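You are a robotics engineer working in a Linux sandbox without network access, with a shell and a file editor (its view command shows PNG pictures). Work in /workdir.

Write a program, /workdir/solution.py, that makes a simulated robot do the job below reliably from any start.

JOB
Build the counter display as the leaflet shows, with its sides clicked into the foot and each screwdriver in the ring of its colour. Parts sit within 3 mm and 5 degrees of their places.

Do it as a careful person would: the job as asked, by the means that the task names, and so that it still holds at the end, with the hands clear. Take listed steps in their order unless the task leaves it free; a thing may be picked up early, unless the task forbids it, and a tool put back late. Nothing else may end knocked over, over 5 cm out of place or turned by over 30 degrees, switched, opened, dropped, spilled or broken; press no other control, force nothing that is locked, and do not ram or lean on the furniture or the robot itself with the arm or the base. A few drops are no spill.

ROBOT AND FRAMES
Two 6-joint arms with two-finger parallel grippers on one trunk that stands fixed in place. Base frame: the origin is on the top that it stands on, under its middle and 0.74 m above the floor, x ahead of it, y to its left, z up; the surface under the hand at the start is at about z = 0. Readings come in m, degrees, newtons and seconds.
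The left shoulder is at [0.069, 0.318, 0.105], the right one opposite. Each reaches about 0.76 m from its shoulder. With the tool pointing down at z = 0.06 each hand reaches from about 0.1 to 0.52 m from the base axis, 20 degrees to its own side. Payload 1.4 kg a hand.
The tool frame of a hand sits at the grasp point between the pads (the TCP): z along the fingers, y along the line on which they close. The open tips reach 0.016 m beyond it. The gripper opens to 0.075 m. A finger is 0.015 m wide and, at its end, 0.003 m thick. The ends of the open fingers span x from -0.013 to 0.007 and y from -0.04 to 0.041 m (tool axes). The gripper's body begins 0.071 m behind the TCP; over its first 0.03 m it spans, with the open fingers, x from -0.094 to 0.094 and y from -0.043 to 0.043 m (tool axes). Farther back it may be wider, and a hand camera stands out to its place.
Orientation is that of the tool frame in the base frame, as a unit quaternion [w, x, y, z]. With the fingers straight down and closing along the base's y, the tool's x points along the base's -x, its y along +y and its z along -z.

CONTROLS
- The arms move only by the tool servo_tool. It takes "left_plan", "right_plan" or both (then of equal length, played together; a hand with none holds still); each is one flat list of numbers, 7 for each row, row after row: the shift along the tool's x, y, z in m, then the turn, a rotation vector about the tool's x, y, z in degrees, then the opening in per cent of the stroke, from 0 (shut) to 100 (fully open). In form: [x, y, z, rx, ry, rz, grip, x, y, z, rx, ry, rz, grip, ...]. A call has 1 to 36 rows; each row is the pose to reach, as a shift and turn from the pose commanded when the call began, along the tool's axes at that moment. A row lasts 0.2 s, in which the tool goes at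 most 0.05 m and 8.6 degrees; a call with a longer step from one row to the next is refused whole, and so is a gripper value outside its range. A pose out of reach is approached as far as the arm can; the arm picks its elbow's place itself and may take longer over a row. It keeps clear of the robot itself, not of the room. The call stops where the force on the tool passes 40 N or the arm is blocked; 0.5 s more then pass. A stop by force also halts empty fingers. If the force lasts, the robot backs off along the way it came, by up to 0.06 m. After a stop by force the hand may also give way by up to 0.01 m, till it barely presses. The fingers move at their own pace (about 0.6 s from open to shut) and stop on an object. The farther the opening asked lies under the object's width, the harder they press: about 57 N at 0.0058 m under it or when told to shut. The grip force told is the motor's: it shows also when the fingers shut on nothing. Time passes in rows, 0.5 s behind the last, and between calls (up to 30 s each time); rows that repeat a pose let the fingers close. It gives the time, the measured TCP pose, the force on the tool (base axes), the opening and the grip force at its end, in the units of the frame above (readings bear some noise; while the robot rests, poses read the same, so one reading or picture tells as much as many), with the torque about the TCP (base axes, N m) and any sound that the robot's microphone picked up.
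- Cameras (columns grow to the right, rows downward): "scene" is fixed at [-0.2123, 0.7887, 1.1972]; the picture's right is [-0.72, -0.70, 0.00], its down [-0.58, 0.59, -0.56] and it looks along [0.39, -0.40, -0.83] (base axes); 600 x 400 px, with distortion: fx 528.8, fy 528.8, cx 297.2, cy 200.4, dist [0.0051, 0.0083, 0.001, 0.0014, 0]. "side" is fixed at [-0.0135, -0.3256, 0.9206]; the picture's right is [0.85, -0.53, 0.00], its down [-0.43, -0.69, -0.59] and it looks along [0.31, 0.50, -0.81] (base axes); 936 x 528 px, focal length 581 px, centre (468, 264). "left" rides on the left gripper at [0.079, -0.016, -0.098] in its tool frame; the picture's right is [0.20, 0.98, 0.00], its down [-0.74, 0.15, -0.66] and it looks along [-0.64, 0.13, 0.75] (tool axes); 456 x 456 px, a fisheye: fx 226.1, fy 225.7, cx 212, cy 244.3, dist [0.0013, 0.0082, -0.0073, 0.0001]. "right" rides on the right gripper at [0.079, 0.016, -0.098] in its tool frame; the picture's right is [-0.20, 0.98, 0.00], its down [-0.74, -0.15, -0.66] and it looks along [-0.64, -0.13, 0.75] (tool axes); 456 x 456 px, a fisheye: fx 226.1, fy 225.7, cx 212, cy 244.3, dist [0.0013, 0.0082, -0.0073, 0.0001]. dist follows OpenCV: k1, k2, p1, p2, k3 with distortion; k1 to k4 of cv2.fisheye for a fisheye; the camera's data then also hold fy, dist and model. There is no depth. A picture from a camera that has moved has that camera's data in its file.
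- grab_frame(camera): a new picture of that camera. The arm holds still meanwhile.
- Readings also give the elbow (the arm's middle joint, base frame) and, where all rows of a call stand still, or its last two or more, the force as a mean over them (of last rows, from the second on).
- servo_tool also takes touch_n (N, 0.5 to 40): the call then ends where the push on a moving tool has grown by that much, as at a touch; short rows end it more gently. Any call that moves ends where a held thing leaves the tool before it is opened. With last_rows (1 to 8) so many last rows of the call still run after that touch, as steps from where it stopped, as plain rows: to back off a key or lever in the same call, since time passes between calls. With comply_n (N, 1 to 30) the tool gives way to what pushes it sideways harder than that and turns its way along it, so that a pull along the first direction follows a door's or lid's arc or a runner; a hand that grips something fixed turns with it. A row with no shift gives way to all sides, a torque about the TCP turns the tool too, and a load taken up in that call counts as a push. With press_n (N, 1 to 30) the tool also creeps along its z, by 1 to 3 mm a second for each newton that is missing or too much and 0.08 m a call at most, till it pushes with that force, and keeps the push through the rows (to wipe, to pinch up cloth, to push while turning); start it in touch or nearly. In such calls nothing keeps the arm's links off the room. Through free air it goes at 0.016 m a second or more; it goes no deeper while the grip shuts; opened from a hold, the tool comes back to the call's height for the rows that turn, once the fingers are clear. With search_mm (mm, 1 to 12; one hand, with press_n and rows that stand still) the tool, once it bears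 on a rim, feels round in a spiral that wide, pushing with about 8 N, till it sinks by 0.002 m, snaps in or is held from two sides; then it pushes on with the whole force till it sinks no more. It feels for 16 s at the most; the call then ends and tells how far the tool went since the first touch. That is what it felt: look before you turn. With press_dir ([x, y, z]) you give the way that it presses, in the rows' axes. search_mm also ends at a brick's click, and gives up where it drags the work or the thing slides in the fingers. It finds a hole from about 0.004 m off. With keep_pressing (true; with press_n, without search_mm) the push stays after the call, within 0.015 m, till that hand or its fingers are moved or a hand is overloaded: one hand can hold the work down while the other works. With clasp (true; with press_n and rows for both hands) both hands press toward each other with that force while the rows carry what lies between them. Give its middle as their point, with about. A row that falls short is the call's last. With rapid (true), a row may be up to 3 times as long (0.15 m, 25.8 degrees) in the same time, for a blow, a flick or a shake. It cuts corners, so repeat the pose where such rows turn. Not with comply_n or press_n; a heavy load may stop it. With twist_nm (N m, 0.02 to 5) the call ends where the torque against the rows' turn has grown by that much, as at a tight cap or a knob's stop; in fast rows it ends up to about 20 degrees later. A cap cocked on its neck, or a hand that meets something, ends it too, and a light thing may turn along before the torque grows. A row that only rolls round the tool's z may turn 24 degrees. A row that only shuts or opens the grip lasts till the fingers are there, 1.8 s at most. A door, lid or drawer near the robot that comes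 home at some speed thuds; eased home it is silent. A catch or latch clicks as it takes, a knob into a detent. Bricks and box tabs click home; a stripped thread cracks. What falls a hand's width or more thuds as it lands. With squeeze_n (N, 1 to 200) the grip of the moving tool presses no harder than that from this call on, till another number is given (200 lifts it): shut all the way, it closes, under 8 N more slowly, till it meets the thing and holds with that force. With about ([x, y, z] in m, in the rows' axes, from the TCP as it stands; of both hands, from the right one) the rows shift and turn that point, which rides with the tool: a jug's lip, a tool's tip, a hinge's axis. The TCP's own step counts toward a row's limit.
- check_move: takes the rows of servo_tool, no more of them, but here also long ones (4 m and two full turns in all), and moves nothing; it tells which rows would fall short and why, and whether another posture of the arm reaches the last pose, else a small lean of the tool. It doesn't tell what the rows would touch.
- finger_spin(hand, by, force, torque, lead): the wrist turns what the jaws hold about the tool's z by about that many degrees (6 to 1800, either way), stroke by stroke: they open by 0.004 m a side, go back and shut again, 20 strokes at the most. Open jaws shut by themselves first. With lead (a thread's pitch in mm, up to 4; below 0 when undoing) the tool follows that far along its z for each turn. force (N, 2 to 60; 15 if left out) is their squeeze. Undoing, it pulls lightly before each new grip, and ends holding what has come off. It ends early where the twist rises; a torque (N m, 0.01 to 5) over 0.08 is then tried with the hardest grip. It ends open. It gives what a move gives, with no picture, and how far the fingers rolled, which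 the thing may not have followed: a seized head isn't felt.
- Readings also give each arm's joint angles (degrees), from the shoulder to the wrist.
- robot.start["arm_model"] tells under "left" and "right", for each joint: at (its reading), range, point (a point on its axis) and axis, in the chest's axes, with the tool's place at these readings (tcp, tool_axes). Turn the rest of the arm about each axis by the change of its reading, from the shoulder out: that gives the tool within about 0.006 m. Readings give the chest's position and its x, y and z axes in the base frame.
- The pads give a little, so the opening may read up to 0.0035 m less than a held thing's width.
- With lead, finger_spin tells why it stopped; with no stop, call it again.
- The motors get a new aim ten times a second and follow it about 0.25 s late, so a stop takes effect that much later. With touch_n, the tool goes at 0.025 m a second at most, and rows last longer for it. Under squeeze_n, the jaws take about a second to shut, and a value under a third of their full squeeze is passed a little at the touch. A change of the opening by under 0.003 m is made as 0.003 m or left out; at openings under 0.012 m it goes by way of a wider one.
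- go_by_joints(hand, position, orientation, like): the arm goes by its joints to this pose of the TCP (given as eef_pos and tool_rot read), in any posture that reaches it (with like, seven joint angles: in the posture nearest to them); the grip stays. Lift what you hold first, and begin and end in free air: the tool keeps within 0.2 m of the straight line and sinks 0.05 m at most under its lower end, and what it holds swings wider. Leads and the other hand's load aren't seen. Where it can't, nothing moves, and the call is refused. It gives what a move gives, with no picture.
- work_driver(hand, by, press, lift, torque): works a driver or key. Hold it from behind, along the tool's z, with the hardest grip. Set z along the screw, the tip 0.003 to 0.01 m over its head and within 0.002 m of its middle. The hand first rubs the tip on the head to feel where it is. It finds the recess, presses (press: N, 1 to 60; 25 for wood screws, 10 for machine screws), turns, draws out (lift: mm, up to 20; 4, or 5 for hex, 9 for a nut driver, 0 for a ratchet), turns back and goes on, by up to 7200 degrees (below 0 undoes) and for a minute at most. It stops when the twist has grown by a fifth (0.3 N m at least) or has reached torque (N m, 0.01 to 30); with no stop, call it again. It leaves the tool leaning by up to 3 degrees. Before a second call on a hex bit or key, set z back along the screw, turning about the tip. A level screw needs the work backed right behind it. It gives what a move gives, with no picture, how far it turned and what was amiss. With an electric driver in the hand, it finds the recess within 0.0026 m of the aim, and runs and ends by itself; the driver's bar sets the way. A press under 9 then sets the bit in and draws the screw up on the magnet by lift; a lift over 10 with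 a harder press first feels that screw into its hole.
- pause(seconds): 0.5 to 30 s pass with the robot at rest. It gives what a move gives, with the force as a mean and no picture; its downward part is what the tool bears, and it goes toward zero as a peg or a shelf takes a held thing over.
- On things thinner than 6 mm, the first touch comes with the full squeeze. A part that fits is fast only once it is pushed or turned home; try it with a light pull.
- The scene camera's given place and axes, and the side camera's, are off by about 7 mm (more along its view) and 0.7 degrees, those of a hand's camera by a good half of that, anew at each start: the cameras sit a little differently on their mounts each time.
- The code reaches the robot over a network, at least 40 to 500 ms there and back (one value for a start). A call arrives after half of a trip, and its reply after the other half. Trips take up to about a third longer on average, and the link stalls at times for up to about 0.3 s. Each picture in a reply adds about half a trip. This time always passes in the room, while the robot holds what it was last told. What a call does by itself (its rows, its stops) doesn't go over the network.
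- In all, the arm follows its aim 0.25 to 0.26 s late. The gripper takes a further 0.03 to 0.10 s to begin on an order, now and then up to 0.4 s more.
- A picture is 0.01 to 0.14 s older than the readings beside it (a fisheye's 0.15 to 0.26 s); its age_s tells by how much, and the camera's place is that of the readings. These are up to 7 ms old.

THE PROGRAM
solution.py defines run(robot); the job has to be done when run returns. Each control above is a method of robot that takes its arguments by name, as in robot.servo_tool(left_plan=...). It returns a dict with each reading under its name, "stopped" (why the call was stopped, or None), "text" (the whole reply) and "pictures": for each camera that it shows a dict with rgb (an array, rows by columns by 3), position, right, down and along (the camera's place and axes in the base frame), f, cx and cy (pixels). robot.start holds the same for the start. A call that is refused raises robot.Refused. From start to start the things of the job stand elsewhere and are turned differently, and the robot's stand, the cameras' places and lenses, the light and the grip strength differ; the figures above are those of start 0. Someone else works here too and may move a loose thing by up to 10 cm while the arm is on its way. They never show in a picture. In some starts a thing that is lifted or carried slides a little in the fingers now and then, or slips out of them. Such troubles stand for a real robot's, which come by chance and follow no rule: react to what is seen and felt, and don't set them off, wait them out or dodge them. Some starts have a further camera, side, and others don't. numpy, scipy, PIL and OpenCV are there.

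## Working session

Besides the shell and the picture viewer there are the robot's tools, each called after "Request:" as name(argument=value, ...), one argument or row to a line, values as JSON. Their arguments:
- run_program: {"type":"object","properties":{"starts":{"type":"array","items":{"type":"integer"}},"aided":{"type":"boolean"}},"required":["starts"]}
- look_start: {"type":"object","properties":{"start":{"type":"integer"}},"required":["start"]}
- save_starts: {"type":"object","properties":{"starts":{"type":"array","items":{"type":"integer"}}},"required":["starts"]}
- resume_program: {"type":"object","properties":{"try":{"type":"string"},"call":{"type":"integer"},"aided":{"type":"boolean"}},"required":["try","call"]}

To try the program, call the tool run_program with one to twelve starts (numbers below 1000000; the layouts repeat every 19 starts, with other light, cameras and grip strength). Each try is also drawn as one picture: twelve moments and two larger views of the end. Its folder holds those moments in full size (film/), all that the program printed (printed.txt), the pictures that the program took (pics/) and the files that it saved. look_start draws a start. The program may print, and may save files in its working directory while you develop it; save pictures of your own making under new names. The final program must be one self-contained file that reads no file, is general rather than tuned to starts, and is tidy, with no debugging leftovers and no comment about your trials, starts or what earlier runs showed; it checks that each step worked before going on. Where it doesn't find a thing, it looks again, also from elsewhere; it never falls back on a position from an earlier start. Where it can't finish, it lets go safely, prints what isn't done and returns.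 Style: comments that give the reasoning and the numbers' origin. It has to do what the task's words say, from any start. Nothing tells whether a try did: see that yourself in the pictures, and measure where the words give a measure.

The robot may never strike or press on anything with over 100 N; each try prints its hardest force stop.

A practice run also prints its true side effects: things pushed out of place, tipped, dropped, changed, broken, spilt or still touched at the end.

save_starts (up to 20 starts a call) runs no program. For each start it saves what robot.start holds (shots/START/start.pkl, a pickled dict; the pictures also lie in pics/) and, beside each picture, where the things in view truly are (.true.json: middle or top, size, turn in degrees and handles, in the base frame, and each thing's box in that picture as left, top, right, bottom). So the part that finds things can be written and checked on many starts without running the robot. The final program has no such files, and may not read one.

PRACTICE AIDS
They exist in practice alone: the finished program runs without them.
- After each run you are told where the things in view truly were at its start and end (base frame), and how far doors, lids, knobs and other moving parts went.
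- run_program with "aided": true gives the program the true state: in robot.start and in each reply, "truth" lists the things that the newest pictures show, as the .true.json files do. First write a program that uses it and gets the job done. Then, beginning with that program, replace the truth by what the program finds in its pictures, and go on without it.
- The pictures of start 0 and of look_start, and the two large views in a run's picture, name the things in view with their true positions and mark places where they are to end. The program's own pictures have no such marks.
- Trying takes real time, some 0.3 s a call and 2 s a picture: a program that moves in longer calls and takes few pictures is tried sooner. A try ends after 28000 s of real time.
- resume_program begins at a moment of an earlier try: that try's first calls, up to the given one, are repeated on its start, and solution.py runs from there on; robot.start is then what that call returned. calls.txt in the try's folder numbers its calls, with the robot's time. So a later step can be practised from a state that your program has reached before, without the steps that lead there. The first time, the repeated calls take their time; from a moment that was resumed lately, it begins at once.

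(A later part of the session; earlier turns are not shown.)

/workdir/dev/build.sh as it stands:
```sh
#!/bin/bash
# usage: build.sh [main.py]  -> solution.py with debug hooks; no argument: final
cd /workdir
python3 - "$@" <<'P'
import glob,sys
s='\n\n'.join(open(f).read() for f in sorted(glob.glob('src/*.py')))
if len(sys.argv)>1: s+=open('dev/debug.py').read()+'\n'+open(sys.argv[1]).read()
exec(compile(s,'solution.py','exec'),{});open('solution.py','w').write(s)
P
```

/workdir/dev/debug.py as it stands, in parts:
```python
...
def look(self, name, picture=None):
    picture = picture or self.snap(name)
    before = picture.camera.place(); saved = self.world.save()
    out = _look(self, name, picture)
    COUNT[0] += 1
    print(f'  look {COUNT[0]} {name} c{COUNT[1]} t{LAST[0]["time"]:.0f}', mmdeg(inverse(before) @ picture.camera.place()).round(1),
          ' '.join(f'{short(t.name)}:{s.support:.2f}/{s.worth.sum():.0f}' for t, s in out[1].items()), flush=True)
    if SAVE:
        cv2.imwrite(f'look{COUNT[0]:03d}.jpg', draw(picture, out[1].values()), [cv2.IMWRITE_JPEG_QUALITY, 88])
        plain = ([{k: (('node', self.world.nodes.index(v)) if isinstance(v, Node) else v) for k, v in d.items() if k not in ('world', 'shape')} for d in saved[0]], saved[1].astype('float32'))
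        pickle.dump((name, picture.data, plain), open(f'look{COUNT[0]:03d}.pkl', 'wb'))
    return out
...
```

Request:
run_program(
  starts=[21,23,24,27,37,11,31,13],
)

```text
start 21: the program crashed; ended at 225 s after 85 calls; force stops 0; side effects: none; picture: runs/028_start21/film.png
truly, at the start (base frame, m): display foot middle [0.279, 0.293, 0.013], turned 5.0 degrees; display sign middle [0.341, 0.0, 0.06], turned 4.0 degrees; green stubby screwdriver middle [0.232, 0.556, 0.013], turned -17.0 degrees; orange stubby screwdriver middle [0.23, 0.689, 0.013], turned -7.0 degrees; two-hole rail middle [0.133, 0.521, 0.007], turned 80.0 degrees; red screwdriver middle [0.395, 0.625, 0.013], turned 86.0 degrees; blue screwdriver middle [0.368, 0.684, 0.013], turned 91.0 degrees; yellow screwdriver middle [0.38, 0.56, 0.013], turned 91.0 degrees; three-hole rail middle [0.463, 0.376, 0.007], turned -92.0 degrees; stepped display side middle [0.292, 0.138, 0.101], turned -86.0 degrees; stepped display side middle [0.296, 0.068, 0.101], turned -86.0 degrees; clear model cover middle [0.425, -0.17, 0.012], turned -90.0 degrees; wide bronze bush middle [0.27, -0.25, 0.005], turned -90.0 degrees; ratchet model base middle [0.325, -0.42, 0.037], turned -90.0 degrees; toothed ratchet wheel middle [0.275, -0.16, 0.025], turned -90.0 degrees; display leaflet middle [0.609, 0.362, 0.133], turned -89.0 degrees
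truly, at the end (base frame, m): display foot middle [0.318, 0.334, 0.013], turned -92.0 degrees; display sign middle [0.341, 0.0, 0.06], turned 4.0 degrees; green stubby screwdriver middle [0.232, 0.556, 0.013], turned -17.0 degrees; orange stubby screwdriver middle [0.23, 0.689, 0.013], turned -7.0 degrees; two-hole rail middle [0.133, 0.521, 0.007], turned 80.0 degrees; red screwdriver middle [0.395, 0.625, 0.013], turned 86.0 degrees; blue screwdriver middle [0.368, 0.684, 0.013], turned 91.0 degrees; yellow screwdriver middle [0.38, 0.56, 0.013], turned 91.0 degrees; three-hole rail middle [0.463, 0.376, 0.007], turned -92.0 degrees; stepped display side middle [0.292, 0.138, 0.101], turned -86.0 degrees; stepped display side middle [0.296, 0.068, 0.101], turned -86.0 degrees; slotted panel rest middle [0.336, 0.07, 0.013], turned -86.0 degrees; yellow selector cam middle [0.265, -0.073, 0.029], turned -20.0 degrees; ratchet model base middle [0.325, -0.42, 0.037], turned -90.0 degrees; green model pawl middle [0.317, -0.623, 0.011], turned -82.0 degrees; toothed ratchet wheel middle [0.275, -0.16, 0.025], turned -90.0 degrees
Traceback (most recent call last):
  File "solution.py", line 2344, in run
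    Builder(robot).build()
    ~~~~~~~~~~~~~~~~~~~~^^
  File "solution.py", line 2334, in build
    finished = all(self.insist(*step) for step in steps)
  File "solution.py", line 2334, in <genexpr>
    finished = all(self.insist(*step) for step in steps)
                   ~~~~~~~~~~~^^^^^^^
  File "solution.py", line 2314, in insist
    step(*arguments)
    ~~~~^^^^^^^^^^^^
  File "solution.py", line 2432, in new
    out = old(self, *a, **k)
  File "solution.py", line 2264, in install
    spot = self.insert(seat)
  File "solution.py", line 2432, in new
    out = old(self, *a, **k)
  File "solution.py", line 2246, in insert
    seat.goal = seat.goals[self.obtain(seat.part, seat.releases, seat.rise, seat.ignore)]
                           ~~~~~~~~~~~^^^^^^^^^^^^^^^^^^^^^^^^^^^^^^^^^^^^^^^^^^^^^^^^^^
  File "solution.py", line 1918, in obtain
    self.take(thing, planner)
    ~~~~~~~~~^^^^^^^^^^^^^^^^
  File "solution.py", line 1869, in take
    if self.reach(arm, thing, hold, planner.holds):
       ~~~~~~~~~~^^^^^^^^^^^^^^^^^^^^^^^^^^^^^^^^^
  File "solution.py", line 1844, in reach
    if borne_out(self.watch(arm, thing)[1].values(), thing) < 0.3:
                 ~~~~~~~~~~^^^^^^^^^^^^
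  File "solution.py", line 1764, in watch
    picture, sights = self.look(arm.name)
                      ~~~~~~~~~^^^^^^^^^^
  File "solution.py", line 2383, in look
    pickle.dump((name, picture.data, plain), open(f'look{COUNT[0]:03d}.pkl', 'wb'))
    ~~~~~~~~~~~^^^^^^^^^^^^^^^^^^^^^^^^^^^^^^^^^^^^^^^^^^^^^^^^^^^^^^^^^^^^^^^^^^^^
_pickle.PicklingError: Can't pickle <class '<run_path>.Arm'>: import of module '<run_path>' failed

start 23: the program crashed; ended at 165 s after 56 calls; force stops 0; side effects: none; picture: runs/028_start23/film.png
truly, at the start (base frame, m): display foot middle [0.337, 0.365, 0.013], turned -85.0 degrees; display sign middle [0.243, 0.029, 0.06], turned -7.0 degrees; green stubby screwdriver middle [0.167, 0.582, 0.013], turned -6.0 degrees; orange stubby screwdriver middle [0.208, 0.696, 0.013], turned 11.0 degrees; two-hole rail middle [0.176, 0.378, 0.007], turned -92.0 degrees; red screwdriver middle [0.369, 0.622, 0.013], turned 92.0 degrees; blue screwdriver middle [0.46, 0.696, 0.013], turned 85.0 degrees; yellow screwdriver middle [0.371, 0.556, 0.013], turned 80.0 degrees; three-hole rail middle [0.465, 0.365, 0.007], turned -90.0 degrees; stepped display side middle [0.219, 0.172, 0.101], turned -97.0 degrees; stepped display side middle [0.211, 0.103, 0.101], turned -97.0 degrees; clear model cover middle [0.425, -0.17, 0.012], turned -90.0 degrees; wide bronze bush middle [0.27, -0.25, 0.005], turned -90.0 degrees; ratchet model base middle [0.325, -0.42, 0.037], turned -90.0 degrees; toothed ratchet wheel middle [0.275, -0.16, 0.025], turned -90.0 degrees; model leaflet middle [0.624, -0.42, 0.133], turned -90.0 degrees
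truly, at the end (base frame, m): display foot middle [0.337, 0.365, 0.013], turned -85.0 degrees; display sign middle [0.243, 0.029, 0.06], turned -7.0 degrees; green stubby screwdriver middle [0.167, 0.582, 0.013], turned -6.0 degrees; orange stubby screwdriver middle [0.208, 0.696, 0.013], turned 11.0 degrees; two-hole rail middle [0.198, 0.435, 0.007], turned -92.0 degrees; red screwdriver middle [0.369, 0.622, 0.013], turned 92.0 degrees; blue screwdriver middle [0.46, 0.696, 0.013], turned 85.0 degrees; yellow screwdriver middle [0.371, 0.556, 0.013], turned 80.0 degrees; three-hole rail middle [0.465, 0.365, 0.007], turned -90.0 degrees; stepped display side middle [0.219, 0.172, 0.101], turned -97.0 degrees; stepped display side middle [0.211, 0.103, 0.101], turned -97.0 degrees; slotted panel rest middle [0.251, 0.098, 0.013], turned -97.0 degrees; ratchet model base middle [0.325, -0.42, 0.037], turned -90.0 degrees; yellow selector cam middle [0.265, -0.073, 0.029], turned -20.0 degrees; green model pawl middle [0.317, -0.623, 0.011], turned -82.0 degrees; wide bronze bush middle [0.27, -0.25, 0.005], turned -90.0 degrees
Traceback (most recent call last):
  File "solution.py", line 2344, in run
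    Builder(robot).build()
    ~~~~~~~~~~~~~~~~~~~~^^
  File "solution.py", line 2334, in build
    finished = all(self.insist(*step) for step in steps)
  File "solution.py", line 2334, in <genexpr>
    finished = all(self.insist(*step) for step in steps)
                   ~~~~~~~~~~~^^^^^^^
  File "solution.py", line 2314, in insist
    step(*arguments)
    ~~~~^^^^^^^^^^^^
  File "solution.py", line 2432, in new
    out = old(self, *a, **k)
  File "solution.py", line 2264, in install
    spot = self.insert(seat)
  File "solution.py", line 2432, in new
    out = old(self, *a, **k)
  File "solution.py", line 2246, in insert
    seat.goal = seat.goals[self.obtain(seat.part, seat.releases, seat.rise, seat.ignore)]
                           ~~~~~~~~~~~^^^^^^^^^^^^^^^^^^^^^^^^^^^^^^^^^^^^^^^^^^^^^^^^^^
  File "solution.py", line 1918, in obtain
    self.take(thing, planner)
    ~~~~~~~~~^^^^^^^^^^^^^^^^
  File "solution.py", line 1869, in take
    if self.reach(arm, thing, hold, planner.holds):
       ~~~~~~~~~~^^^^^^^^^^^^^^^^^^^^^^^^^^^^^^^^^
  File "solution.py", line 1844, in reach
    if borne_out(self.watch(arm, thing)[1].values(), thing) < 0.3:
                 ~~~~~~~~~~^^^^^^^^^^^^
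  File "solution.py", line 1764, in watch
    picture, sights = self.look(arm.name)
                      ~~~~~~~~~^^^^^^^^^^
  File "solution.py", line 2383, in look
    pickle.dump((name, picture.data, plain), open(f'look{COUNT[0]:03d}.pkl', 'wb'))
    ~~~~~~~~~~~^^^^^^^^^^^^^^^^^^^^^^^^^^^^^^^^^^^^^^^^^^^^^^^^^^^^^^^^^^^^^^^^^^^^
_pickle.PicklingError: Can't pickle <class '<run_path>.Arm'>: import of module '<run_path>' failed

start 24: the program crashed; ended at 100 s after 35 calls; force stops 0; side effects: none; picture: runs/028_start24/film.png
truly, at the start (base frame, m): display foot middle [0.338, 0.181, 0.013], turned -93.0 degrees; display sign middle [0.354, -0.192, 0.06], turned -5.0 degrees; green stubby screwdriver middle [0.208, 0.299, 0.013], turned 0.0 degrees; orange stubby screwdriver middle [0.15, 0.445, 0.013], turned 16.0 degrees; two-hole rail middle [0.098, 0.157, 0.007], turned 171.0 degrees; red screwdriver middle [0.384, 0.421, 0.013], turned 94.0 degrees; blue screwdriver middle [0.464, 0.501, 0.013], turned 97.0 degrees; yellow screwdriver middle [0.394, 0.354, 0.013], turned 90.0 degrees; three-hole rail middle [0.458, 0.153, 0.007], turned -95.0 degrees; stepped display side middle [0.327, -0.048, 0.101], turned -95.0 degrees; stepped display side middle [0.32, -0.118, 0.101], turned -95.0 degrees; clear model cover middle [0.425, -0.37, 0.012], turned -90.0 degrees; yellow selector cam middle [0.265, -0.273, 0.029], turned -20.0 degrees; toothed ratchet wheel middle [0.275, -0.36, 0.025], turned -90.0 degrees; slotted panel rest middle [0.36, -0.122, 0.013], turned -95.0 degrees; wide bronze bush middle [0.27, -0.45, 0.005], turned -90.0 degrees
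truly, at the end (base frame, m): display foot middle [0.338, 0.181, 0.013], turned -93.0 degrees; display sign middle [0.354, -0.192, 0.06], turned -5.0 degrees; green stubby screwdriver middle [0.208, 0.299, 0.013], turned 0.0 degrees; orange stubby screwdriver middle [0.15, 0.445, 0.013], turned 16.0 degrees; two-hole rail middle [0.098, 0.157, 0.007], turned 171.0 degrees; red screwdriver middle [0.384, 0.421, 0.013], turned 94.0 degrees; blue screwdriver middle [0.464, 0.501, 0.013], turned 97.0 degrees; yellow screwdriver middle [0.394, 0.354, 0.013], turned 90.0 degrees; three-hole rail middle [0.458, 0.153, 0.007], turned -95.0 degrees; stepped display side middle [0.327, -0.048, 0.101], turned -95.0 degrees; stepped display side middle [0.32, -0.118, 0.101], turned -95.0 degrees; slotted panel rest middle [0.36, -0.122, 0.013], turned -95.0 degrees; wide bronze bush middle [0.27, -0.45, 0.005], turned -90.0 degrees; yellow selector cam middle [0.265, -0.273, 0.029], turned -20.0 degrees; toothed ratchet wheel middle [0.275, -0.36, 0.025], turned -90.0 degrees; ratchet model base middle [0.325, -0.62, 0.037], turned -90.0 degrees
truly, parts that move: brown mailer right inner wall turns from 90 (shut) to 0 (open) degrees: -0 at the start, -0 to -0 on the way, -0 at the end
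Traceback (most recent call last):
  File "solution.py", line 2344, in run
    Builder(robot).build()
    ~~~~~~~~~~~~~~~~~~~~^^
  File "solution.py", line 2334, in build
    finished = all(self.insist(*step) for step in steps)
  File "solution.py", line 2334, in <genexpr>
    finished = all(self.insist(*step) for step in steps)
                   ~~~~~~~~~~~^^^^^^^
  File "solution.py", line 2314, in insist
    step(*arguments)
    ~~~~^^^^^^^^^^^^
  File "solution.py", line 2432, in new
    out = old(self, *a, **k)
  File "solution.py", line 2264, in install
    spot = self.insert(seat)
  File "solution.py", line 2432, in new
    out = old(self, *a, **k)
  File "solution.py", line 2246, in insert
    seat.goal = seat.goals[self.obtain(seat.part, seat.releases, seat.rise, seat.ignore)]
                           ~~~~~~~~~~~^^^^^^^^^^^^^^^^^^^^^^^^^^^^^^^^^^^^^^^^^^^^^^^^^^
  File "solution.py", line 1918, in obtain
    self.take(thing, planner)
    ~~~~~~~~~^^^^^^^^^^^^^^^^
  File "solution.py", line 1869, in take
    if self.reach(arm, thing, hold, planner.holds):
       ~~~~~~~~~~^^^^^^^^^^^^^^^^^^^^^^^^^^^^^^^^^
  File "solution.py", line 1844, in reach
    if borne_out(self.watch(arm, thing)[1].values(), thing) < 0.3:
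                 ~~~~~~~~~~^^^^^^^^^^^^
  File "solution.py", line 1764, in watch
    picture, sights = self.look(arm.name)
                      ~~~~~~~~~^^^^^^^^^^
  File "solution.py", line 2383, in look
    pickle.dump((name, picture.data, plain), open(f'look{COUNT[0]:03d}.pkl', 'wb'))
    ~~~~~~~~~~~^^^^^^^^^^^^^^^^^^^^^^^^^^^^^^^^^^^^^^^^^^^^^^^^^^^^^^^^^^^^^^^^^^^^
_pickle.PicklingError: Can't pickle <class '<run_path>.Arm'>: import of module '<run_path>' failed

start 27: the program crashed; ended at 97 s after 35 calls; force stops 0; side effects: none; picture: runs/028_start27/film.png
truly, at the start (base frame, m): display foot middle [0.324, 0.364, 0.013], turned -83.0 degrees; display sign middle [0.317, 0.031, 0.06], turned 9.0 degrees; green stubby screwdriver middle [0.227, 0.57, 0.013], turned -10.0 degrees; orange stubby screwdriver middle [0.234, 0.697, 0.013], turned 5.0 degrees; two-hole rail middle [0.092, 0.485, 0.007], turned -66.0 degrees; red screwdriver middle [0.387, 0.621, 0.013], turned 98.0 degrees; blue screwdriver middle [0.373, 0.704, 0.013], turned 93.0 degrees; yellow screwdriver middle [0.386, 0.554, 0.013], turned 95.0 degrees; three-hole rail middle [0.46, 0.356, 0.007], turned -84.0 degrees; stepped display side middle [0.256, 0.163, 0.101], turned -81.0 degrees; stepped display side middle [0.266, 0.094, 0.101], turned -81.0 degrees; clear model cover middle [0.425, -0.17, 0.012], turned -90.0 degrees; wide bronze bush middle [0.27, -0.25, 0.005], turned -90.0 degrees; ratchet model base middle [0.325, -0.42, 0.037], turned -90.0 degrees; display leaflet middle [0.611, 0.328, 0.133], turned -92.0 degrees; toothed ratchet wheel middle [0.275, -0.16, 0.025], turned -90.0 degrees
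truly, at the end (base frame, m): display foot middle [0.324, 0.364, 0.013], turned -83.0 degrees; display sign middle [0.317, 0.031, 0.06], turned 9.0 degrees; green stubby screwdriver middle [0.227, 0.57, 0.013], turned -10.0 degrees; orange stubby screwdriver middle [0.234, 0.697, 0.013], turned 5.0 degrees; two-hole rail middle [0.092, 0.485, 0.007], turned -66.0 degrees; red screwdriver middle [0.387, 0.621, 0.013], turned 98.0 degrees; blue screwdriver middle [0.373, 0.704, 0.013], turned 93.0 degrees; yellow screwdriver middle [0.386, 0.554, 0.013], turned 95.0 degrees; three-hole rail middle [0.46, 0.356, 0.007], turned -84.0 degrees; stepped display side middle [0.256, 0.163, 0.101], turned -81.0 degrees; stepped display side middle [0.266, 0.094, 0.101], turned -81.0 degrees; slotted panel rest middle [0.306, 0.1, 0.013], turned -81.0 degrees; yellow selector cam middle [0.265, -0.073, 0.029], turned -20.0 degrees; ratchet model base middle [0.325, -0.42, 0.037], turned -90.0 degrees; green model pawl middle [0.317, -0.623, 0.011], turned -82.0 degrees; toothed ratchet wheel middle [0.275, -0.16, 0.025], turned -90.0 degrees
Traceback (most recent call last):
  File "solution.py", line 2344, in run
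    Builder(robot).build()
    ~~~~~~~~~~~~~~~~~~~~^^
  File "solution.py", line 2334, in build
    finished = all(self.insist(*step) for step in steps)
  File "solution.py", line 2334, in <genexpr>
    finished = all(self.insist(*step) for step in steps)
                   ~~~~~~~~~~~^^^^^^^
  File "solution.py", line 2314, in insist
    step(*arguments)
    ~~~~^^^^^^^^^^^^
  File "solution.py", line 2432, in new
    out = old(self, *a, **k)
  File "solution.py", line 2264, in install
    spot = self.insert(seat)
  File "solution.py", line 2432, in new
    out = old(self, *a, **k)
  File "solution.py", line 2246, in insert
    seat.goal = seat.goals[self.obtain(seat.part, seat.releases, seat.rise, seat.ignore)]
                           ~~~~~~~~~~~^^^^^^^^^^^^^^^^^^^^^^^^^^^^^^^^^^^^^^^^^^^^^^^^^^
  File "solution.py", line 1918, in obtain
    self.take(thing, planner)
    ~~~~~~~~~^^^^^^^^^^^^^^^^
  File "solution.py", line 1869, in take
    if self.reach(arm, thing, hold, planner.holds):
       ~~~~~~~~~~^^^^^^^^^^^^^^^^^^^^^^^^^^^^^^^^^
  File "solution.py", line 1844, in reach
    if borne_out(self.watch(arm, thing)[1].values(), thing) < 0.3:
                 ~~~~~~~~~~^^^^^^^^^^^^
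  File "solution.py", line 1764, in watch
    picture, sights = self.look(arm.name)
                      ~~~~~~~~~^^^^^^^^^^
  File "solution.py", line 2383, in look
    pickle.dump((name, picture.data, plain), open(f'look{COUNT[0]:03d}.pkl', 'wb'))
    ~~~~~~~~~~~^^^^^^^^^^^^^^^^^^^^^^^^^^^^^^^^^^^^^^^^^^^^^^^^^^^^^^^^^^^^^^^^^^^^
_pickle.PicklingError: Can't pickle <class '<run_path>.Arm'>: import of module '<run_path>' failed

start 37: the program crashed; ended at 118 s after 38 calls; force stops 0; side effects: none; picture: runs/028_start37/film.png
truly, at the start (base frame, m): display foot middle [0.345, -0.036, 0.013], turned 91.0 degrees; display sign middle [0.356, -0.389, 0.06], turned -1.0 degrees; green stubby screwdriver middle [0.137, 0.144, 0.013], turned -17.0 degrees; orange stubby screwdriver middle [0.154, 0.285, 0.013], turned 22.0 degrees; two-hole rail middle [0.144, -0.062, 0.007], turned 72.0 degrees; red screwdriver middle [0.374, 0.214, 0.013], turned 97.0 degrees; blue screwdriver middle [0.411, 0.297, 0.013], turned 106.0 degrees; yellow screwdriver middle [0.366, 0.147, 0.013], turned 93.0 degrees; three-hole rail middle [0.476, -0.019, 0.007], turned -84.0 degrees; stepped display side middle [0.318, -0.248, 0.101], turned -91.0 degrees; stepped display side middle [0.317, -0.318, 0.101], turned -91.0 degrees; slotted panel rest middle [0.357, -0.319, 0.013], turned -91.0 degrees; yellow selector cam middle [0.265, -0.473, 0.029], turned -20.0 degrees; green grease tin middle [0.395, 0.52, 0.008], turned -90.0 degrees; yellow bit holder carton middle [0.245, 0.51, 0.008], turned 5.0 degrees; clear model cover middle [0.425, -0.57, 0.012], turned -90.0 degrees
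truly, at the end (base frame, m): display foot middle [0.345, -0.036, 0.013], turned 91.0 degrees; display sign middle [0.356, -0.389, 0.06], turned -1.0 degrees; green stubby screwdriver middle [0.137, 0.144, 0.013], turned -17.0 degrees; orange stubby screwdriver middle [0.154, 0.285, 0.013], turned 22.0 degrees; two-hole rail middle [0.144, -0.062, 0.007], turned 72.0 degrees; red screwdriver middle [0.374, 0.214, 0.013], turned 97.0 degrees; blue screwdriver middle [0.411, 0.297, 0.013], turned 106.0 degrees; yellow screwdriver middle [0.366, 0.147, 0.013], turned 93.0 degrees; three-hole rail middle [0.476, -0.019, 0.007], turned -84.0 degrees; stepped display side middle [0.318, -0.248, 0.101], turned -91.0 degrees; stepped display side middle [0.317, -0.318, 0.101], turned -91.0 degrees; display leaflet middle [0.622, -0.047, 0.133], turned -90.0 degrees; yellow selector cam middle [0.265, -0.473, 0.029], turned -20.0 degrees; toothed ratchet wheel middle [0.275, -0.56, 0.025], turned -90.0 degrees; wide bronze bush middle [0.27, -0.65, 0.005], turned -90.0 degrees; slotted panel rest middle [0.357, -0.319, 0.013], turned -91.0 degrees
truly, parts that move: brown mailer right inner wall turns from 90 (shut) to 0 (open) degrees: -0 at the start, -0 to -0 on the way, -0 at the end; brown mailer right wall top turns from 90 (shut) to 0 (open) degrees: -0 at the start, -0 to -0 on the way, -0 at the end; brown mailer right front ear turns from 90 (shut) to 0 (open) degrees: -0 at the start, -0 to -0 on the way, -0 at the end; brown mailer right outer wall turns from 90 (shut) to 0 (open) degrees: -0 at the start, -0 to -0 on the way, -0 at the end
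Traceback (most recent call last):
  File "solution.py", line 2344, in run
    Builder(robot).build()
    ~~~~~~~~~~~~~~~~~~~~^^
  File "solution.py", line 2334, in build
    finished = all(self.insist(*step) for step in steps)
  File "solution.py", line 2334, in <genexpr>
    finished = all(self.insist(*step) for step in steps)
                   ~~~~~~~~~~~^^^^^^^
  File "solution.py", line 2314, in insist
    step(*arguments)
    ~~~~^^^^^^^^^^^^
  File "solution.py", line 2432, in new
    out = old(self, *a, **k)
  File "solution.py", line 2113, in set_foot
    self.lay_down(thing, spots[self.obtain(thing, lambda: spots, holds.lift)], holds)
                               ~~~~~~~~~~~^^^^^^^^^^^^^^^^^^^^^^^^^^^^^^^^^^
  File "solution.py", line 1918, in obtain
    self.take(thing, planner)
    ~~~~~~~~~^^^^^^^^^^^^^^^^
  File "solution.py", line 1869, in take
    if self.reach(arm, thing, hold, planner.holds):
       ~~~~~~~~~~^^^^^^^^^^^^^^^^^^^^^^^^^^^^^^^^^
  File "solution.py", line 1844, in reach
    if borne_out(self.watch(arm, thing)[1].values(), thing) < 0.3:
                 ~~~~~~~~~~^^^^^^^^^^^^
  File "solution.py", line 1764, in watch
    picture, sights = self.look(arm.name)
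                      ~~~~~~~~~^^^^^^^^^^
  File "solution.py", line 2383, in look
    pickle.dump((name, picture.data, plain), open(f'look{COUNT[0]:03d}.pkl', 'wb'))
    ~~~~~~~~~~~^^^^^^^^^^^^^^^^^^^^^^^^^^^^^^^^^^^^^^^^^^^^^^^^^^^^^^^^^^^^^^^^^^^^
_pickle.PicklingError: Can't pickle <class '<run_path>.Arm'>: import of module '<run_path>' failed

start 11: the program crashed; ended at 101 s after 35 calls; force stops 0; side effects: none; picture: runs/028_start11/film.png
truly, at the start (base frame, m): display foot middle [0.319, -0.048, 0.013], turned -72.0 degrees; display sign middle [0.362, -0.385, 0.06], turned -2.0 degrees; green stubby screwdriver middle [0.156, 0.169, 0.013], turned -15.0 degrees; orange stubby screwdriver middle [0.251, 0.27, 0.013], turned -29.0 degrees; two-hole rail middle [0.153, -0.036, 0.007], turned 102.0 degrees; red screwdriver middle [0.404, 0.225, 0.013], turned 94.0 degrees; blue screwdriver middle [0.459, 0.312, 0.013], turned 81.0 degrees; yellow screwdriver middle [0.37, 0.164, 0.013], turned 90.0 degrees; three-hole rail middle [0.47, -0.008, 0.007], turned -89.0 degrees; stepped display side middle [0.327, -0.236, 0.101], turned -92.0 degrees; stepped display side middle [0.323, -0.314, 0.101], turned -92.0 degrees; slotted panel rest middle [0.364, -0.316, 0.013], turned -92.0 degrees; yellow selector cam middle [0.265, -0.473, 0.029], turned -20.0 degrees; green grease tin middle [0.395, 0.52, 0.008], turned -90.0 degrees; yellow bit holder carton middle [0.245, 0.51, 0.008], turned 5.0 degrees; clear model cover middle [0.425, -0.57, 0.012], turned -90.0 degrees
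truly, at the end (base frame, m): display foot middle [0.319, -0.048, 0.013], turned -72.0 degrees; display sign middle [0.362, -0.386, 0.06], turned -2.0 degrees; orange stubby screwdriver middle [0.251, 0.27, 0.013], turned -29.0 degrees; two-hole rail middle [0.153, -0.036, 0.007], turned 102.0 degrees; red screwdriver middle [0.404, 0.225, 0.013], turned 94.0 degrees; blue screwdriver middle [0.459, 0.312, 0.013], turned 81.0 degrees; yellow screwdriver middle [0.37, 0.164, 0.013], turned 90.0 degrees; three-hole rail middle [0.47, -0.008, 0.007], turned -89.0 degrees; stepped display side middle [0.326, -0.244, 0.101], turned -92.0 degrees; stepped display side middle [0.323, -0.314, 0.101], turned -92.0 degrees; slotted panel rest middle [0.364, -0.316, 0.013], turned -92.0 degrees; yellow selector cam middle [0.265, -0.473, 0.029], turned -20.0 degrees; yellow bit holder carton middle [0.245, 0.51, 0.008], turned 5.0 degrees; brown mailer right inner wall middle [0.25, 0.629, 0.002], turned to -0.0 degrees (shut 90.0, open 0.0); brown mailer right wall top middle [0.25, 0.66, 0.002], turned to -0.0 degrees (shut 90.0, open 0.0); brown mailer right front ear middle [0.171, 0.703, 0.002], turned to -0.0 degrees (shut 90.0, open 0.0)
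truly, parts that move: brown mailer right inner wall turns from 90 (shut) to 0 (open) degrees: -0 at the start, -0 to -0 on the way, -0 at the end; brown mailer right wall top turns from 90 (shut) to 0 (open) degrees: -0 at the start, -0 to -0 on the way, -0 at the end; brown mailer right front ear turns from 90 (shut) to 0 (open) degrees: -0 at the start, -0 to -0 on the way, -0 at the end; brown mailer right outer wall turns from 90 (shut) to 0 (open) degrees: -0 at the start, -0 to -0 on the way, -0 at the end
Traceback (most recent call last):
  File "solution.py", line 2344, in run
    Builder(robot).build()
    ~~~~~~~~~~~~~~~~~~~~^^
  File "solution.py", line 2334, in build
    finished = all(self.insist(*step) for step in steps)
  File "solution.py", line 2334, in <genexpr>
    finished = all(self.insist(*step) for step in steps)
                   ~~~~~~~~~~~^^^^^^^
  File "solution.py", line 2314, in insist
    step(*arguments)
    ~~~~^^^^^^^^^^^^
  File "solution.py", line 2432, in new
    out = old(self, *a, **k)
  File "solution.py", line 2264, in install
    spot = self.insert(seat)
  File "solution.py", line 2432, in new
    out = old(self, *a, **k)
  File "solution.py", line 2246, in insert
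    seat.goal = seat.goals[self.obtain(seat.part, seat.releases, seat.rise, seat.ignore)]
                           ~~~~~~~~~~~^^^^^^^^^^^^^^^^^^^^^^^^^^^^^^^^^^^^^^^^^^^^^^^^^^
  File "solution.py", line 1918, in obtain
    self.take(thing, planner)
    ~~~~~~~~~^^^^^^^^^^^^^^^^
  File "solution.py", line 1869, in take
    if self.reach(arm, thing, hold, planner.holds):
       ~~~~~~~~~~^^^^^^^^^^^^^^^^^^^^^^^^^^^^^^^^^
  File "solution.py", line 1844, in reach
    if borne_out(self.watch(arm, thing)[1].values(), thing) < 0.3:
                 ~~~~~~~~~~^^^^^^^^^^^^
  File "solution.py", line 1764, in watch
    picture, sights = self.look(arm.name)
                      ~~~~~~~~~^^^^^^^^^^
  File "solution.py", line 2383, in look
    pickle.dump((name, picture.data, plain), open(f'look{COUNT[0]:03d}.pkl', 'wb'))
    ~~~~~~~~~~~^^^^^^^^^^^^^^^^^^^^^^^^^^^^^^^^^^^^^^^^^^^^^^^^^^^^^^^^^^^^^^^^^^^^
_pickle.PicklingError: Can't pickle <class '<run_path>.Arm'>: import of module '<run_path>' failed

start 31: the program crashed; ended at 100 s after 34 calls; force stops 0; side effects: none; picture: runs/028_start31/film.png
truly, at the start (base frame, m): display foot middle [0.336, 0.272, 0.013], turned -82.0 degrees; display sign middle [0.243, -0.081, 0.06], turned 0.0 degrees; green stubby screwdriver middle [0.13, 0.425, 0.013], turned -23.0 degrees; orange stubby screwdriver middle [0.193, 0.544, 0.013], turned 19.0 degrees; two-hole rail middle [0.202, 0.238, 0.007], turned -89.0 degrees; red screwdriver middle [0.376, 0.531, 0.013], turned 89.0 degrees; blue screwdriver middle [0.393, 0.589, 0.013], turned 85.0 degrees; yellow screwdriver middle [0.405, 0.468, 0.013], turned 95.0 degrees; three-hole rail middle [0.471, 0.24, 0.007], turned -89.0 degrees; stepped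 display side middle [0.203, 0.059, 0.101], turned -90.0 degrees; stepped display side middle [0.203, -0.011, 0.101], turned -90.0 degrees; clear model cover middle [0.425, -0.27, 0.012], turned -90.0 degrees; toothed ratchet wheel middle [0.275, -0.26, 0.025], turned -90.0 degrees; wide bronze bush middle [0.27, -0.35, 0.005], turned -90.0 degrees; yellow selector cam middle [0.265, -0.173, 0.029], turned -20.0 degrees; display leaflet middle [0.616, 0.215, 0.133], turned -89.0 degrees
truly, at the end (base frame, m): display foot middle [0.336, 0.272, 0.013], turned -82.0 degrees; display sign middle [0.243, -0.081, 0.06], turned 0.0 degrees; green stubby screwdriver middle [0.13, 0.425, 0.013], turned -23.0 degrees; orange stubby screwdriver middle [0.193, 0.544, 0.013], turned 19.0 degrees; two-hole rail middle [0.202, 0.238, 0.007], turned -89.0 degrees; red screwdriver middle [0.376, 0.531, 0.013], turned 89.0 degrees; blue screwdriver middle [0.393, 0.589, 0.013], turned 85.0 degrees; yellow screwdriver middle [0.405, 0.468, 0.013], turned 95.0 degrees; three-hole rail middle [0.471, 0.24, 0.007], turned -89.0 degrees; stepped display side middle [0.203, 0.059, 0.101], turned -90.0 degrees; stepped display side middle [0.203, -0.011, 0.101], turned -90.0 degrees; slotted panel rest middle [0.243, -0.011, 0.013], turned -90.0 degrees; yellow selector cam middle [0.265, -0.173, 0.029], turned -20.0 degrees; ratchet model base middle [0.325, -0.52, 0.037], turned -90.0 degrees; wide bronze bush middle [0.27, -0.35, 0.005], turned -90.0 degrees; toothed ratchet wheel middle [0.275, -0.26, 0.025], turned -90.0 degrees
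Traceback (most recent call last):
  File "solution.py", line 2344, in run
    Builder(robot).build()
    ~~~~~~~~~~~~~~~~~~~~^^
  File "solution.py", line 2334, in build
    finished = all(self.insist(*step) for step in steps)
  File "solution.py", line 2334, in <genexpr>
    finished = all(self.insist(*step) for step in steps)
                   ~~~~~~~~~~~^^^^^^^
  File "solution.py", line 2314, in insist
    step(*arguments)
    ~~~~^^^^^^^^^^^^
  File "solution.py", line 2432, in new
    out = old(self, *a, **k)
  File "solution.py", line 2264, in install
    spot = self.insert(seat)
  File "solution.py", line 2432, in new
    out = old(self, *a, **k)
  File "solution.py", line 2246, in insert
    seat.goal = seat.goals[self.obtain(seat.part, seat.releases, seat.rise, seat.ignore)]
                           ~~~~~~~~~~~^^^^^^^^^^^^^^^^^^^^^^^^^^^^^^^^^^^^^^^^^^^^^^^^^^
  File "solution.py", line 1918, in obtain
    self.take(thing, planner)
    ~~~~~~~~~^^^^^^^^^^^^^^^^
  File "solution.py", line 1869, in take
    if self.reach(arm, thing, hold, planner.holds):
       ~~~~~~~~~~^^^^^^^^^^^^^^^^^^^^^^^^^^^^^^^^^
  File "solution.py", line 1844, in reach
    if borne_out(self.watch(arm, thing)[1].values(), thing) < 0.3:
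                 ~~~~~~~~~~^^^^^^^^^^^^
  File "solution.py", line 1764, in watch
    picture, sights = self.look(arm.name)
                      ~~~~~~~~~^^^^^^^^^^
  File "solution.py", line 2383, in look
    pickle.dump((name, picture.data, plain), open(f'look{COUNT[0]:03d}.pkl', 'wb'))
    ~~~~~~~~~~~^^^^^^^^^^^^^^^^^^^^^^^^^^^^^^^^^^^^^^^^^^^^^^^^^^^^^^^^^^^^^^^^^^^^
_pickle.PicklingError: Can't pickle <class '<run_path>.Arm'>: import of module '<run_path>' failed

start 13: the program crashed; ended at 102 s after 35 calls; force stops 0; side effects: none; picture: runs/028_start13/film.png
truly, at the start (base frame, m): display foot middle [0.326, 0.246, 0.013], turned -90.0 degrees; display sign middle [0.303, -0.102, 0.06], turned 3.0 degrees; green stubby screwdriver middle [0.181, 0.433, 0.013], turned 3.0 degrees; orange stubby screwdriver middle [0.167, 0.562, 0.013], turned -15.0 degrees; two-hole rail middle [0.176, 0.23, 0.007], turned -78.0 degrees; red screwdriver middle [0.366, 0.51, 0.013], turned 90.0 degrees; blue screwdriver middle [0.461, 0.584, 0.013], turned 104.0 degrees; yellow screwdriver middle [0.372, 0.438, 0.013], turned 94.0 degrees; three-hole rail middle [0.452, 0.267, 0.007], turned 91.0 degrees; stepped display side middle [0.254, 0.035, 0.101], turned -87.0 degrees; stepped display side middle [0.258, -0.035, 0.101], turned -87.0 degrees; clear model cover middle [0.425, -0.27, 0.012], turned -90.0 degrees; toothed ratchet wheel middle [0.275, -0.26, 0.025], turned -90.0 degrees; wide bronze bush middle [0.27, -0.35, 0.005], turned -90.0 degrees; yellow selector cam middle [0.265, -0.173, 0.029], turned -20.0 degrees; yellow bit holder carton middle [0.245, 0.81, 0.008], turned 5.0 degrees
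truly, at the end (base frame, m): display foot middle [0.326, 0.246, 0.013], turned -90.0 degrees; display sign middle [0.303, -0.102, 0.06], turned 3.0 degrees; green stubby screwdriver middle [0.181, 0.433, 0.013], turned 3.0 degrees; orange stubby screwdriver middle [0.167, 0.562, 0.013], turned -15.0 degrees; two-hole rail middle [0.176, 0.23, 0.007], turned -78.0 degrees; red screwdriver middle [0.366, 0.51, 0.013], turned 90.0 degrees; blue screwdriver middle [0.461, 0.584, 0.013], turned 104.0 degrees; yellow screwdriver middle [0.372, 0.438, 0.013], turned 94.0 degrees; three-hole rail middle [0.452, 0.267, 0.007], turned 91.0 degrees; stepped display side middle [0.254, 0.035, 0.101], turned -87.0 degrees; stepped display side middle [0.258, -0.035, 0.101], turned -87.0 degrees; slotted panel rest middle [0.298, -0.032, 0.013], turned -87.0 degrees; yellow selector cam middle [0.265, -0.173, 0.029], turned -20.0 degrees; ratchet model base middle [0.325, -0.52, 0.037], turned -90.0 degrees; wide bronze bush middle [0.27, -0.35, 0.005], turned -90.0 degrees; toothed ratchet wheel middle [0.275, -0.26, 0.025], turned -90.0 degrees
Traceback (most recent call last):
  File "solution.py", line 2344, in run
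    Builder(robot).build()
    ~~~~~~~~~~~~~~~~~~~~^^
  File "solution.py", line 2334, in build
    finished = all(self.insist(*step) for step in steps)
  File "solution.py", line 2334, in <genexpr>
    finished = all(self.insist(*step) for step in steps)
                   ~~~~~~~~~~~^^^^^^^
  File "solution.py", line 2314, in insist
    step(*arguments)
    ~~~~^^^^^^^^^^^^
  File "solution.py", line 2432, in new
    out = old(self, *a, **k)
  File "solution.py", line 2264, in install
    spot = self.insert(seat)
  File "solution.py", line 2432, in new
    out = old(self, *a, **k)
  File "solution.py", line 2246, in insert
    seat.goal = seat.goals[self.obtain(seat.part, seat.releases, seat.rise, seat.ignore)]
                           ~~~~~~~~~~~^^^^^^^^^^^^^^^^^^^^^^^^^^^^^^^^^^^^^^^^^^^^^^^^^^
  File "solution.py", line 1918, in obtain
    self.take(thing, planner)
    ~~~~~~~~~^^^^^^^^^^^^^^^^
  File "solution.py", line 1869, in take
    if self.reach(arm, thing, hold, planner.holds):
       ~~~~~~~~~~^^^^^^^^^^^^^^^^^^^^^^^^^^^^^^^^^
  File "solution.py", line 1844, in reach
    if borne_out(self.watch(arm, thing)[1].values(), thing) < 0.3:
                 ~~~~~~~~~~^^^^^^^^^^^^
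  File "solution.py", line 1764, in watch
    picture, sights = self.look(arm.name)
                      ~~~~~~~~~^^^^^^^^^^
  File "solution.py", line 2383, in look
    pickle.dump((name, picture.data, plain), open(f'look{COUNT[0]:03d}.pkl', 'wb'))
    ~~~~~~~~~~~^^^^^^^^^^^^^^^^^^^^^^^^^^^^^^^^^^^^^^^^^^^^^^^^^^^^^^^^^^^^^^^^^^^^
_pickle.PicklingError: Can't pickle <class '<run_path>.Arm'>: import of module '<run_path>' failed
```

```bash
cd /workdir; python3 - <<'E'
s=open('dev/debug.py').read()
assert s.count("if k not in ('world', 'shape')")==2
open('dev/debug.py','w').write(s.replace("if k not in ('world', 'shape')","if k not in ('world', 'shape', 'tried')"))
E
dev/build.sh dev/x0.py && echo built; cut -c1-170 runs/028_start23/log.txt
```

```text
built
  look 1 scene c5 t15 [ 0. -0.  0. -0.  0.  0.] 
     found foot 1.42 [333. 369.  -0.]
     found leaflet 1.48 [516. 386.   0.]
     found three 1.48 [467. 369.  -0.]
     found two 1.52 [178. 380.  -0.]
  look 2 side c6 t15 [ 0.3 -3.7 -1.4 -0.4 -0.5 -0.4] foot:0.94/66 leaflet:0.77/55 three:0.90/107 two:0.92/97
     found rest 0.96 [212.  58.   0.]
  look 3 left c8 t22 [ 1.8  2.4  3.3  1.  -1.4  1.6] foot:0.91/197 rest:0.47/6 leaflet:0.49/54 three:0.93/163 two:0.83/31
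     found yellow 1.72 [376. 558.  12.]
     found blue 1.36 [466. 701.  12.]
     found red 1.71 [375. 626.  12.]
  look 4 left c10 t27 [ 1.7  0.5  1.3 -0.2  0.1  0.7] foot:0.91/182 rest:0.52/15 leaflet:0.47/51 three:0.90/152 two:0.86/66 yellow:0.81/48 blue:0.85/37 red:0.81/43
     found rest 1.15 [298.  42.   0.]
     found orange 1.63 [214. 693.  12.]
     found green 1.65 [175. 575.  12.]
  look 5 left c13 t36 [0.3 0.2 0.5 0.2 0.2 0.2] rest:0.31/96 foot:0.93/29 leaflet:1.00/16
  look 6 left c15 t42 [-0.3  0.4  1.  -0.3 -0.3 -0.2] foot:0.99/94 rest:0.80/34 leaflet:0.50/76 three:0.94/190 yellow:0.96/21 blue:0.76/10
  look 7 left c17 t49 [ 0.8  0.7 -0.8  0.2 -0.3 -0.2] foot:0.90/98 leaflet:0.71/29 three:0.94/89 two:0.96/131 yellow:0.79/48 blue:0.82/36 red:0.82/43 orange:0.98/15 green
  look 8 left c19 t53 [ 0.3 -0.1 -0.6  0.  -0.2 -0.2] two:1.00/50 yellow:0.93/21 blue:0.74/31 red:0.85/36 orange:0.95/16 green:0.59/25
  look 9 right c22 t61 [ 3.9  1.5  0.9 -3.6  0.6  1.1] rest:0.03/53 foot:0.61/30 leaflet:0.82/36 three:0.67/66
  look 10 right c24 t65 [ 0.9 -0.9  3.4  0.2 -0.3 -0.7] rest:0.14/34 leaflet:0.96/25 three:0.70/7
  look 11 right c27 t73 [ 8.3 -0.3 -6.9  0.4 -0.4 -0.6] foot:0.39/99 rest:0.23/54 leaflet:0.84/36 three:0.72/85 two:0.80/67 yellow:0.77/31 blue:0.79/15 red:0.55/18 green:
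  look 12 left c31 t88 [ 1.7 -0.4 -0.5 -0.1 -0.1 -0.2] foot:0.92/16 leaflet:1.00/11 two:1.00/37 yellow:0.83/29 red:0.78/26 orange:0.93/18 green:0.62/30
  look 13 left c33 t94 [ 0.3  0.5  1.  -0.1 -0.  -0.1] foot:0.93/94 leaflet:0.74/39 three:0.93/128 two:0.92/97 yellow:0.86/60 blue:0.84/48 red:0.96/54 orange:0.87/15 gree
  look 14 left c36 t101 [ 1.5 -1.6 -2.2 -0.7 -0.1 -0. ] foot:0.91/159 rest:0.52/81 leaflet:0.68/52 three:0.89/130 two:0.93/101 yellow:0.89/45 blue:0.76/34 red:0.79/40
  look 15 left c38 t108 [-0.2 -0.   0.6 -0.1 -0.1 -0.1] rest:0.41/65 leaflet:0.91/17
     found rest 1.27 [255. 118.  -0.]
  look 16 left c41 t116 [ 0.5 -0.1 -0.4 -0.3 -0.2  0.1] foot:0.78/89 rest:0.62/85 leaflet:0.92/18 three:0.78/104 two:0.99/47 yellow:0.72/8
  look 17 right c45 t130 [ 1.6  0.4 -0.4 -0.4 -0.1  0.2] rest:0.30/13 leaflet:0.99/25 three:0.59/28
  look 18 right c47 t135 [-0.2 -0.8 -2.9 -0.6  0.3  0.1] foot:0.35/74 rest:0.25/75 leaflet:0.77/24 three:0.49/67 two:0.71/50 yellow:0.62/23 blue:0.69/22 red:0.47/20
  look 19 right c49 t140 [-1.3 -0.9 -0.4 -0.8 -0.1 -0.3] rest:0.35/41 second:0.38/112 first:0.44/98 foot:0.83/96 leaflet:0.83/41 sign:0.79/41 three:0.91/109 two:1.00/23 y
  look 20 left c53 t155 [ 0.7 -0.1  0.1  0.2 -0.  -0.3] rest:0.18/24 two:0.01/266 foot:0.75/170 leaflet:0.97/26 three:0.64/68 yellow:0.58/19 orange:0.87/29 green:0.57/39
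     found foot 1.18 [340. 364.  -0.]
 FOOT MOVED
     found two 1.4 [201. 434.   0.]
  look 21 left c53 t155 [-0.  -0.1 -0.  -0.   0.  -0. ] rest:0.18/24 foot:0.75/170 leaflet:0.96/26 three:0.62/67 two:0.95/306 yellow:0.58/19 orange:0.87/29 green:0.57/39
   foot [340. 364.  -0.] 6 [3.3 3.1 0.1 0.  0.  0.3]
   rest [255. 116.  -0.] -7 [3.2 3.1 0.1 0.  0.  0.3]
   leaflet [515. 378.   3.] -3 [2.9 3.4 1.6 0.1 0.1 0.2]
   sign [246.  45.   6.] 83 [3.1 3.3 0.7 0.2 0.4 0.2]
   first [224. 189.  24.] -7 [3.2 3.1 0.7 0.9 0.4 0.5]
   second [215. 120.  25.] -7 [3.3 3.1 0.6 0.8 0.4 0.5]
   three [468. 363.   0.] 0 [3.3 3.3 0.1 0.  0.  0.2]
   two [200. 434.   0.] -2 [3.4 3.  0.1 0.  0.  0.2]
   yellow [376. 555.  13.] -10 [0.2 3.1 3.6 0.3 0.2 1.1]
   blue [465. 697.  12.] -4 [0.3 3.3 3.8 0.5 0.3 1.5]
   red [374. 622.  12.] 2 [0.2 3.2 3.6 0.3 0.2 1.2]
   orange [213. 687.  13.] -79 [0.2 3.7 3.2 0.5 0.3 1.4]
   green [172. 572.  12.] -90 [0.2 3.5 3.  0.4 0.3 1. ]
   left [ 0.06  0.17 -0.06  2.1   0.33  2.44  0.    0.1   0.1   0.24  0.55  0.65] [11.53 -2.17 -1.06  0.04 -1.02 -0.04]
   right [ 0.07 -0.15 -0.21 -1.98 -0.29  0.85  0.    0.12  0.05  0.12  0.62  0.63] [-6.8   0.25  0.86 -0.11 -0.87  0.13]
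checkpoint front call 53 time 155.4
 OUTLOOK 0.87
checkpoint foot call 53 time 155.4
INSTALL first side t 155.4 call 53
 PICK first side left at [ 3.  0. 88.] z [ 0.5   0.   -0.87] x [-0.87  0.   -0.5 ]
  look 22 left c56 t165 [ 0.8 -0.7  0.2  0.   0.   0.2] first:0.29/128 second:0.23/168 foot:0.88/142 rest:0.56/71 leaflet:0.89/37 sign:0.67/64 three:0.77/110 two:0.99/37 
```

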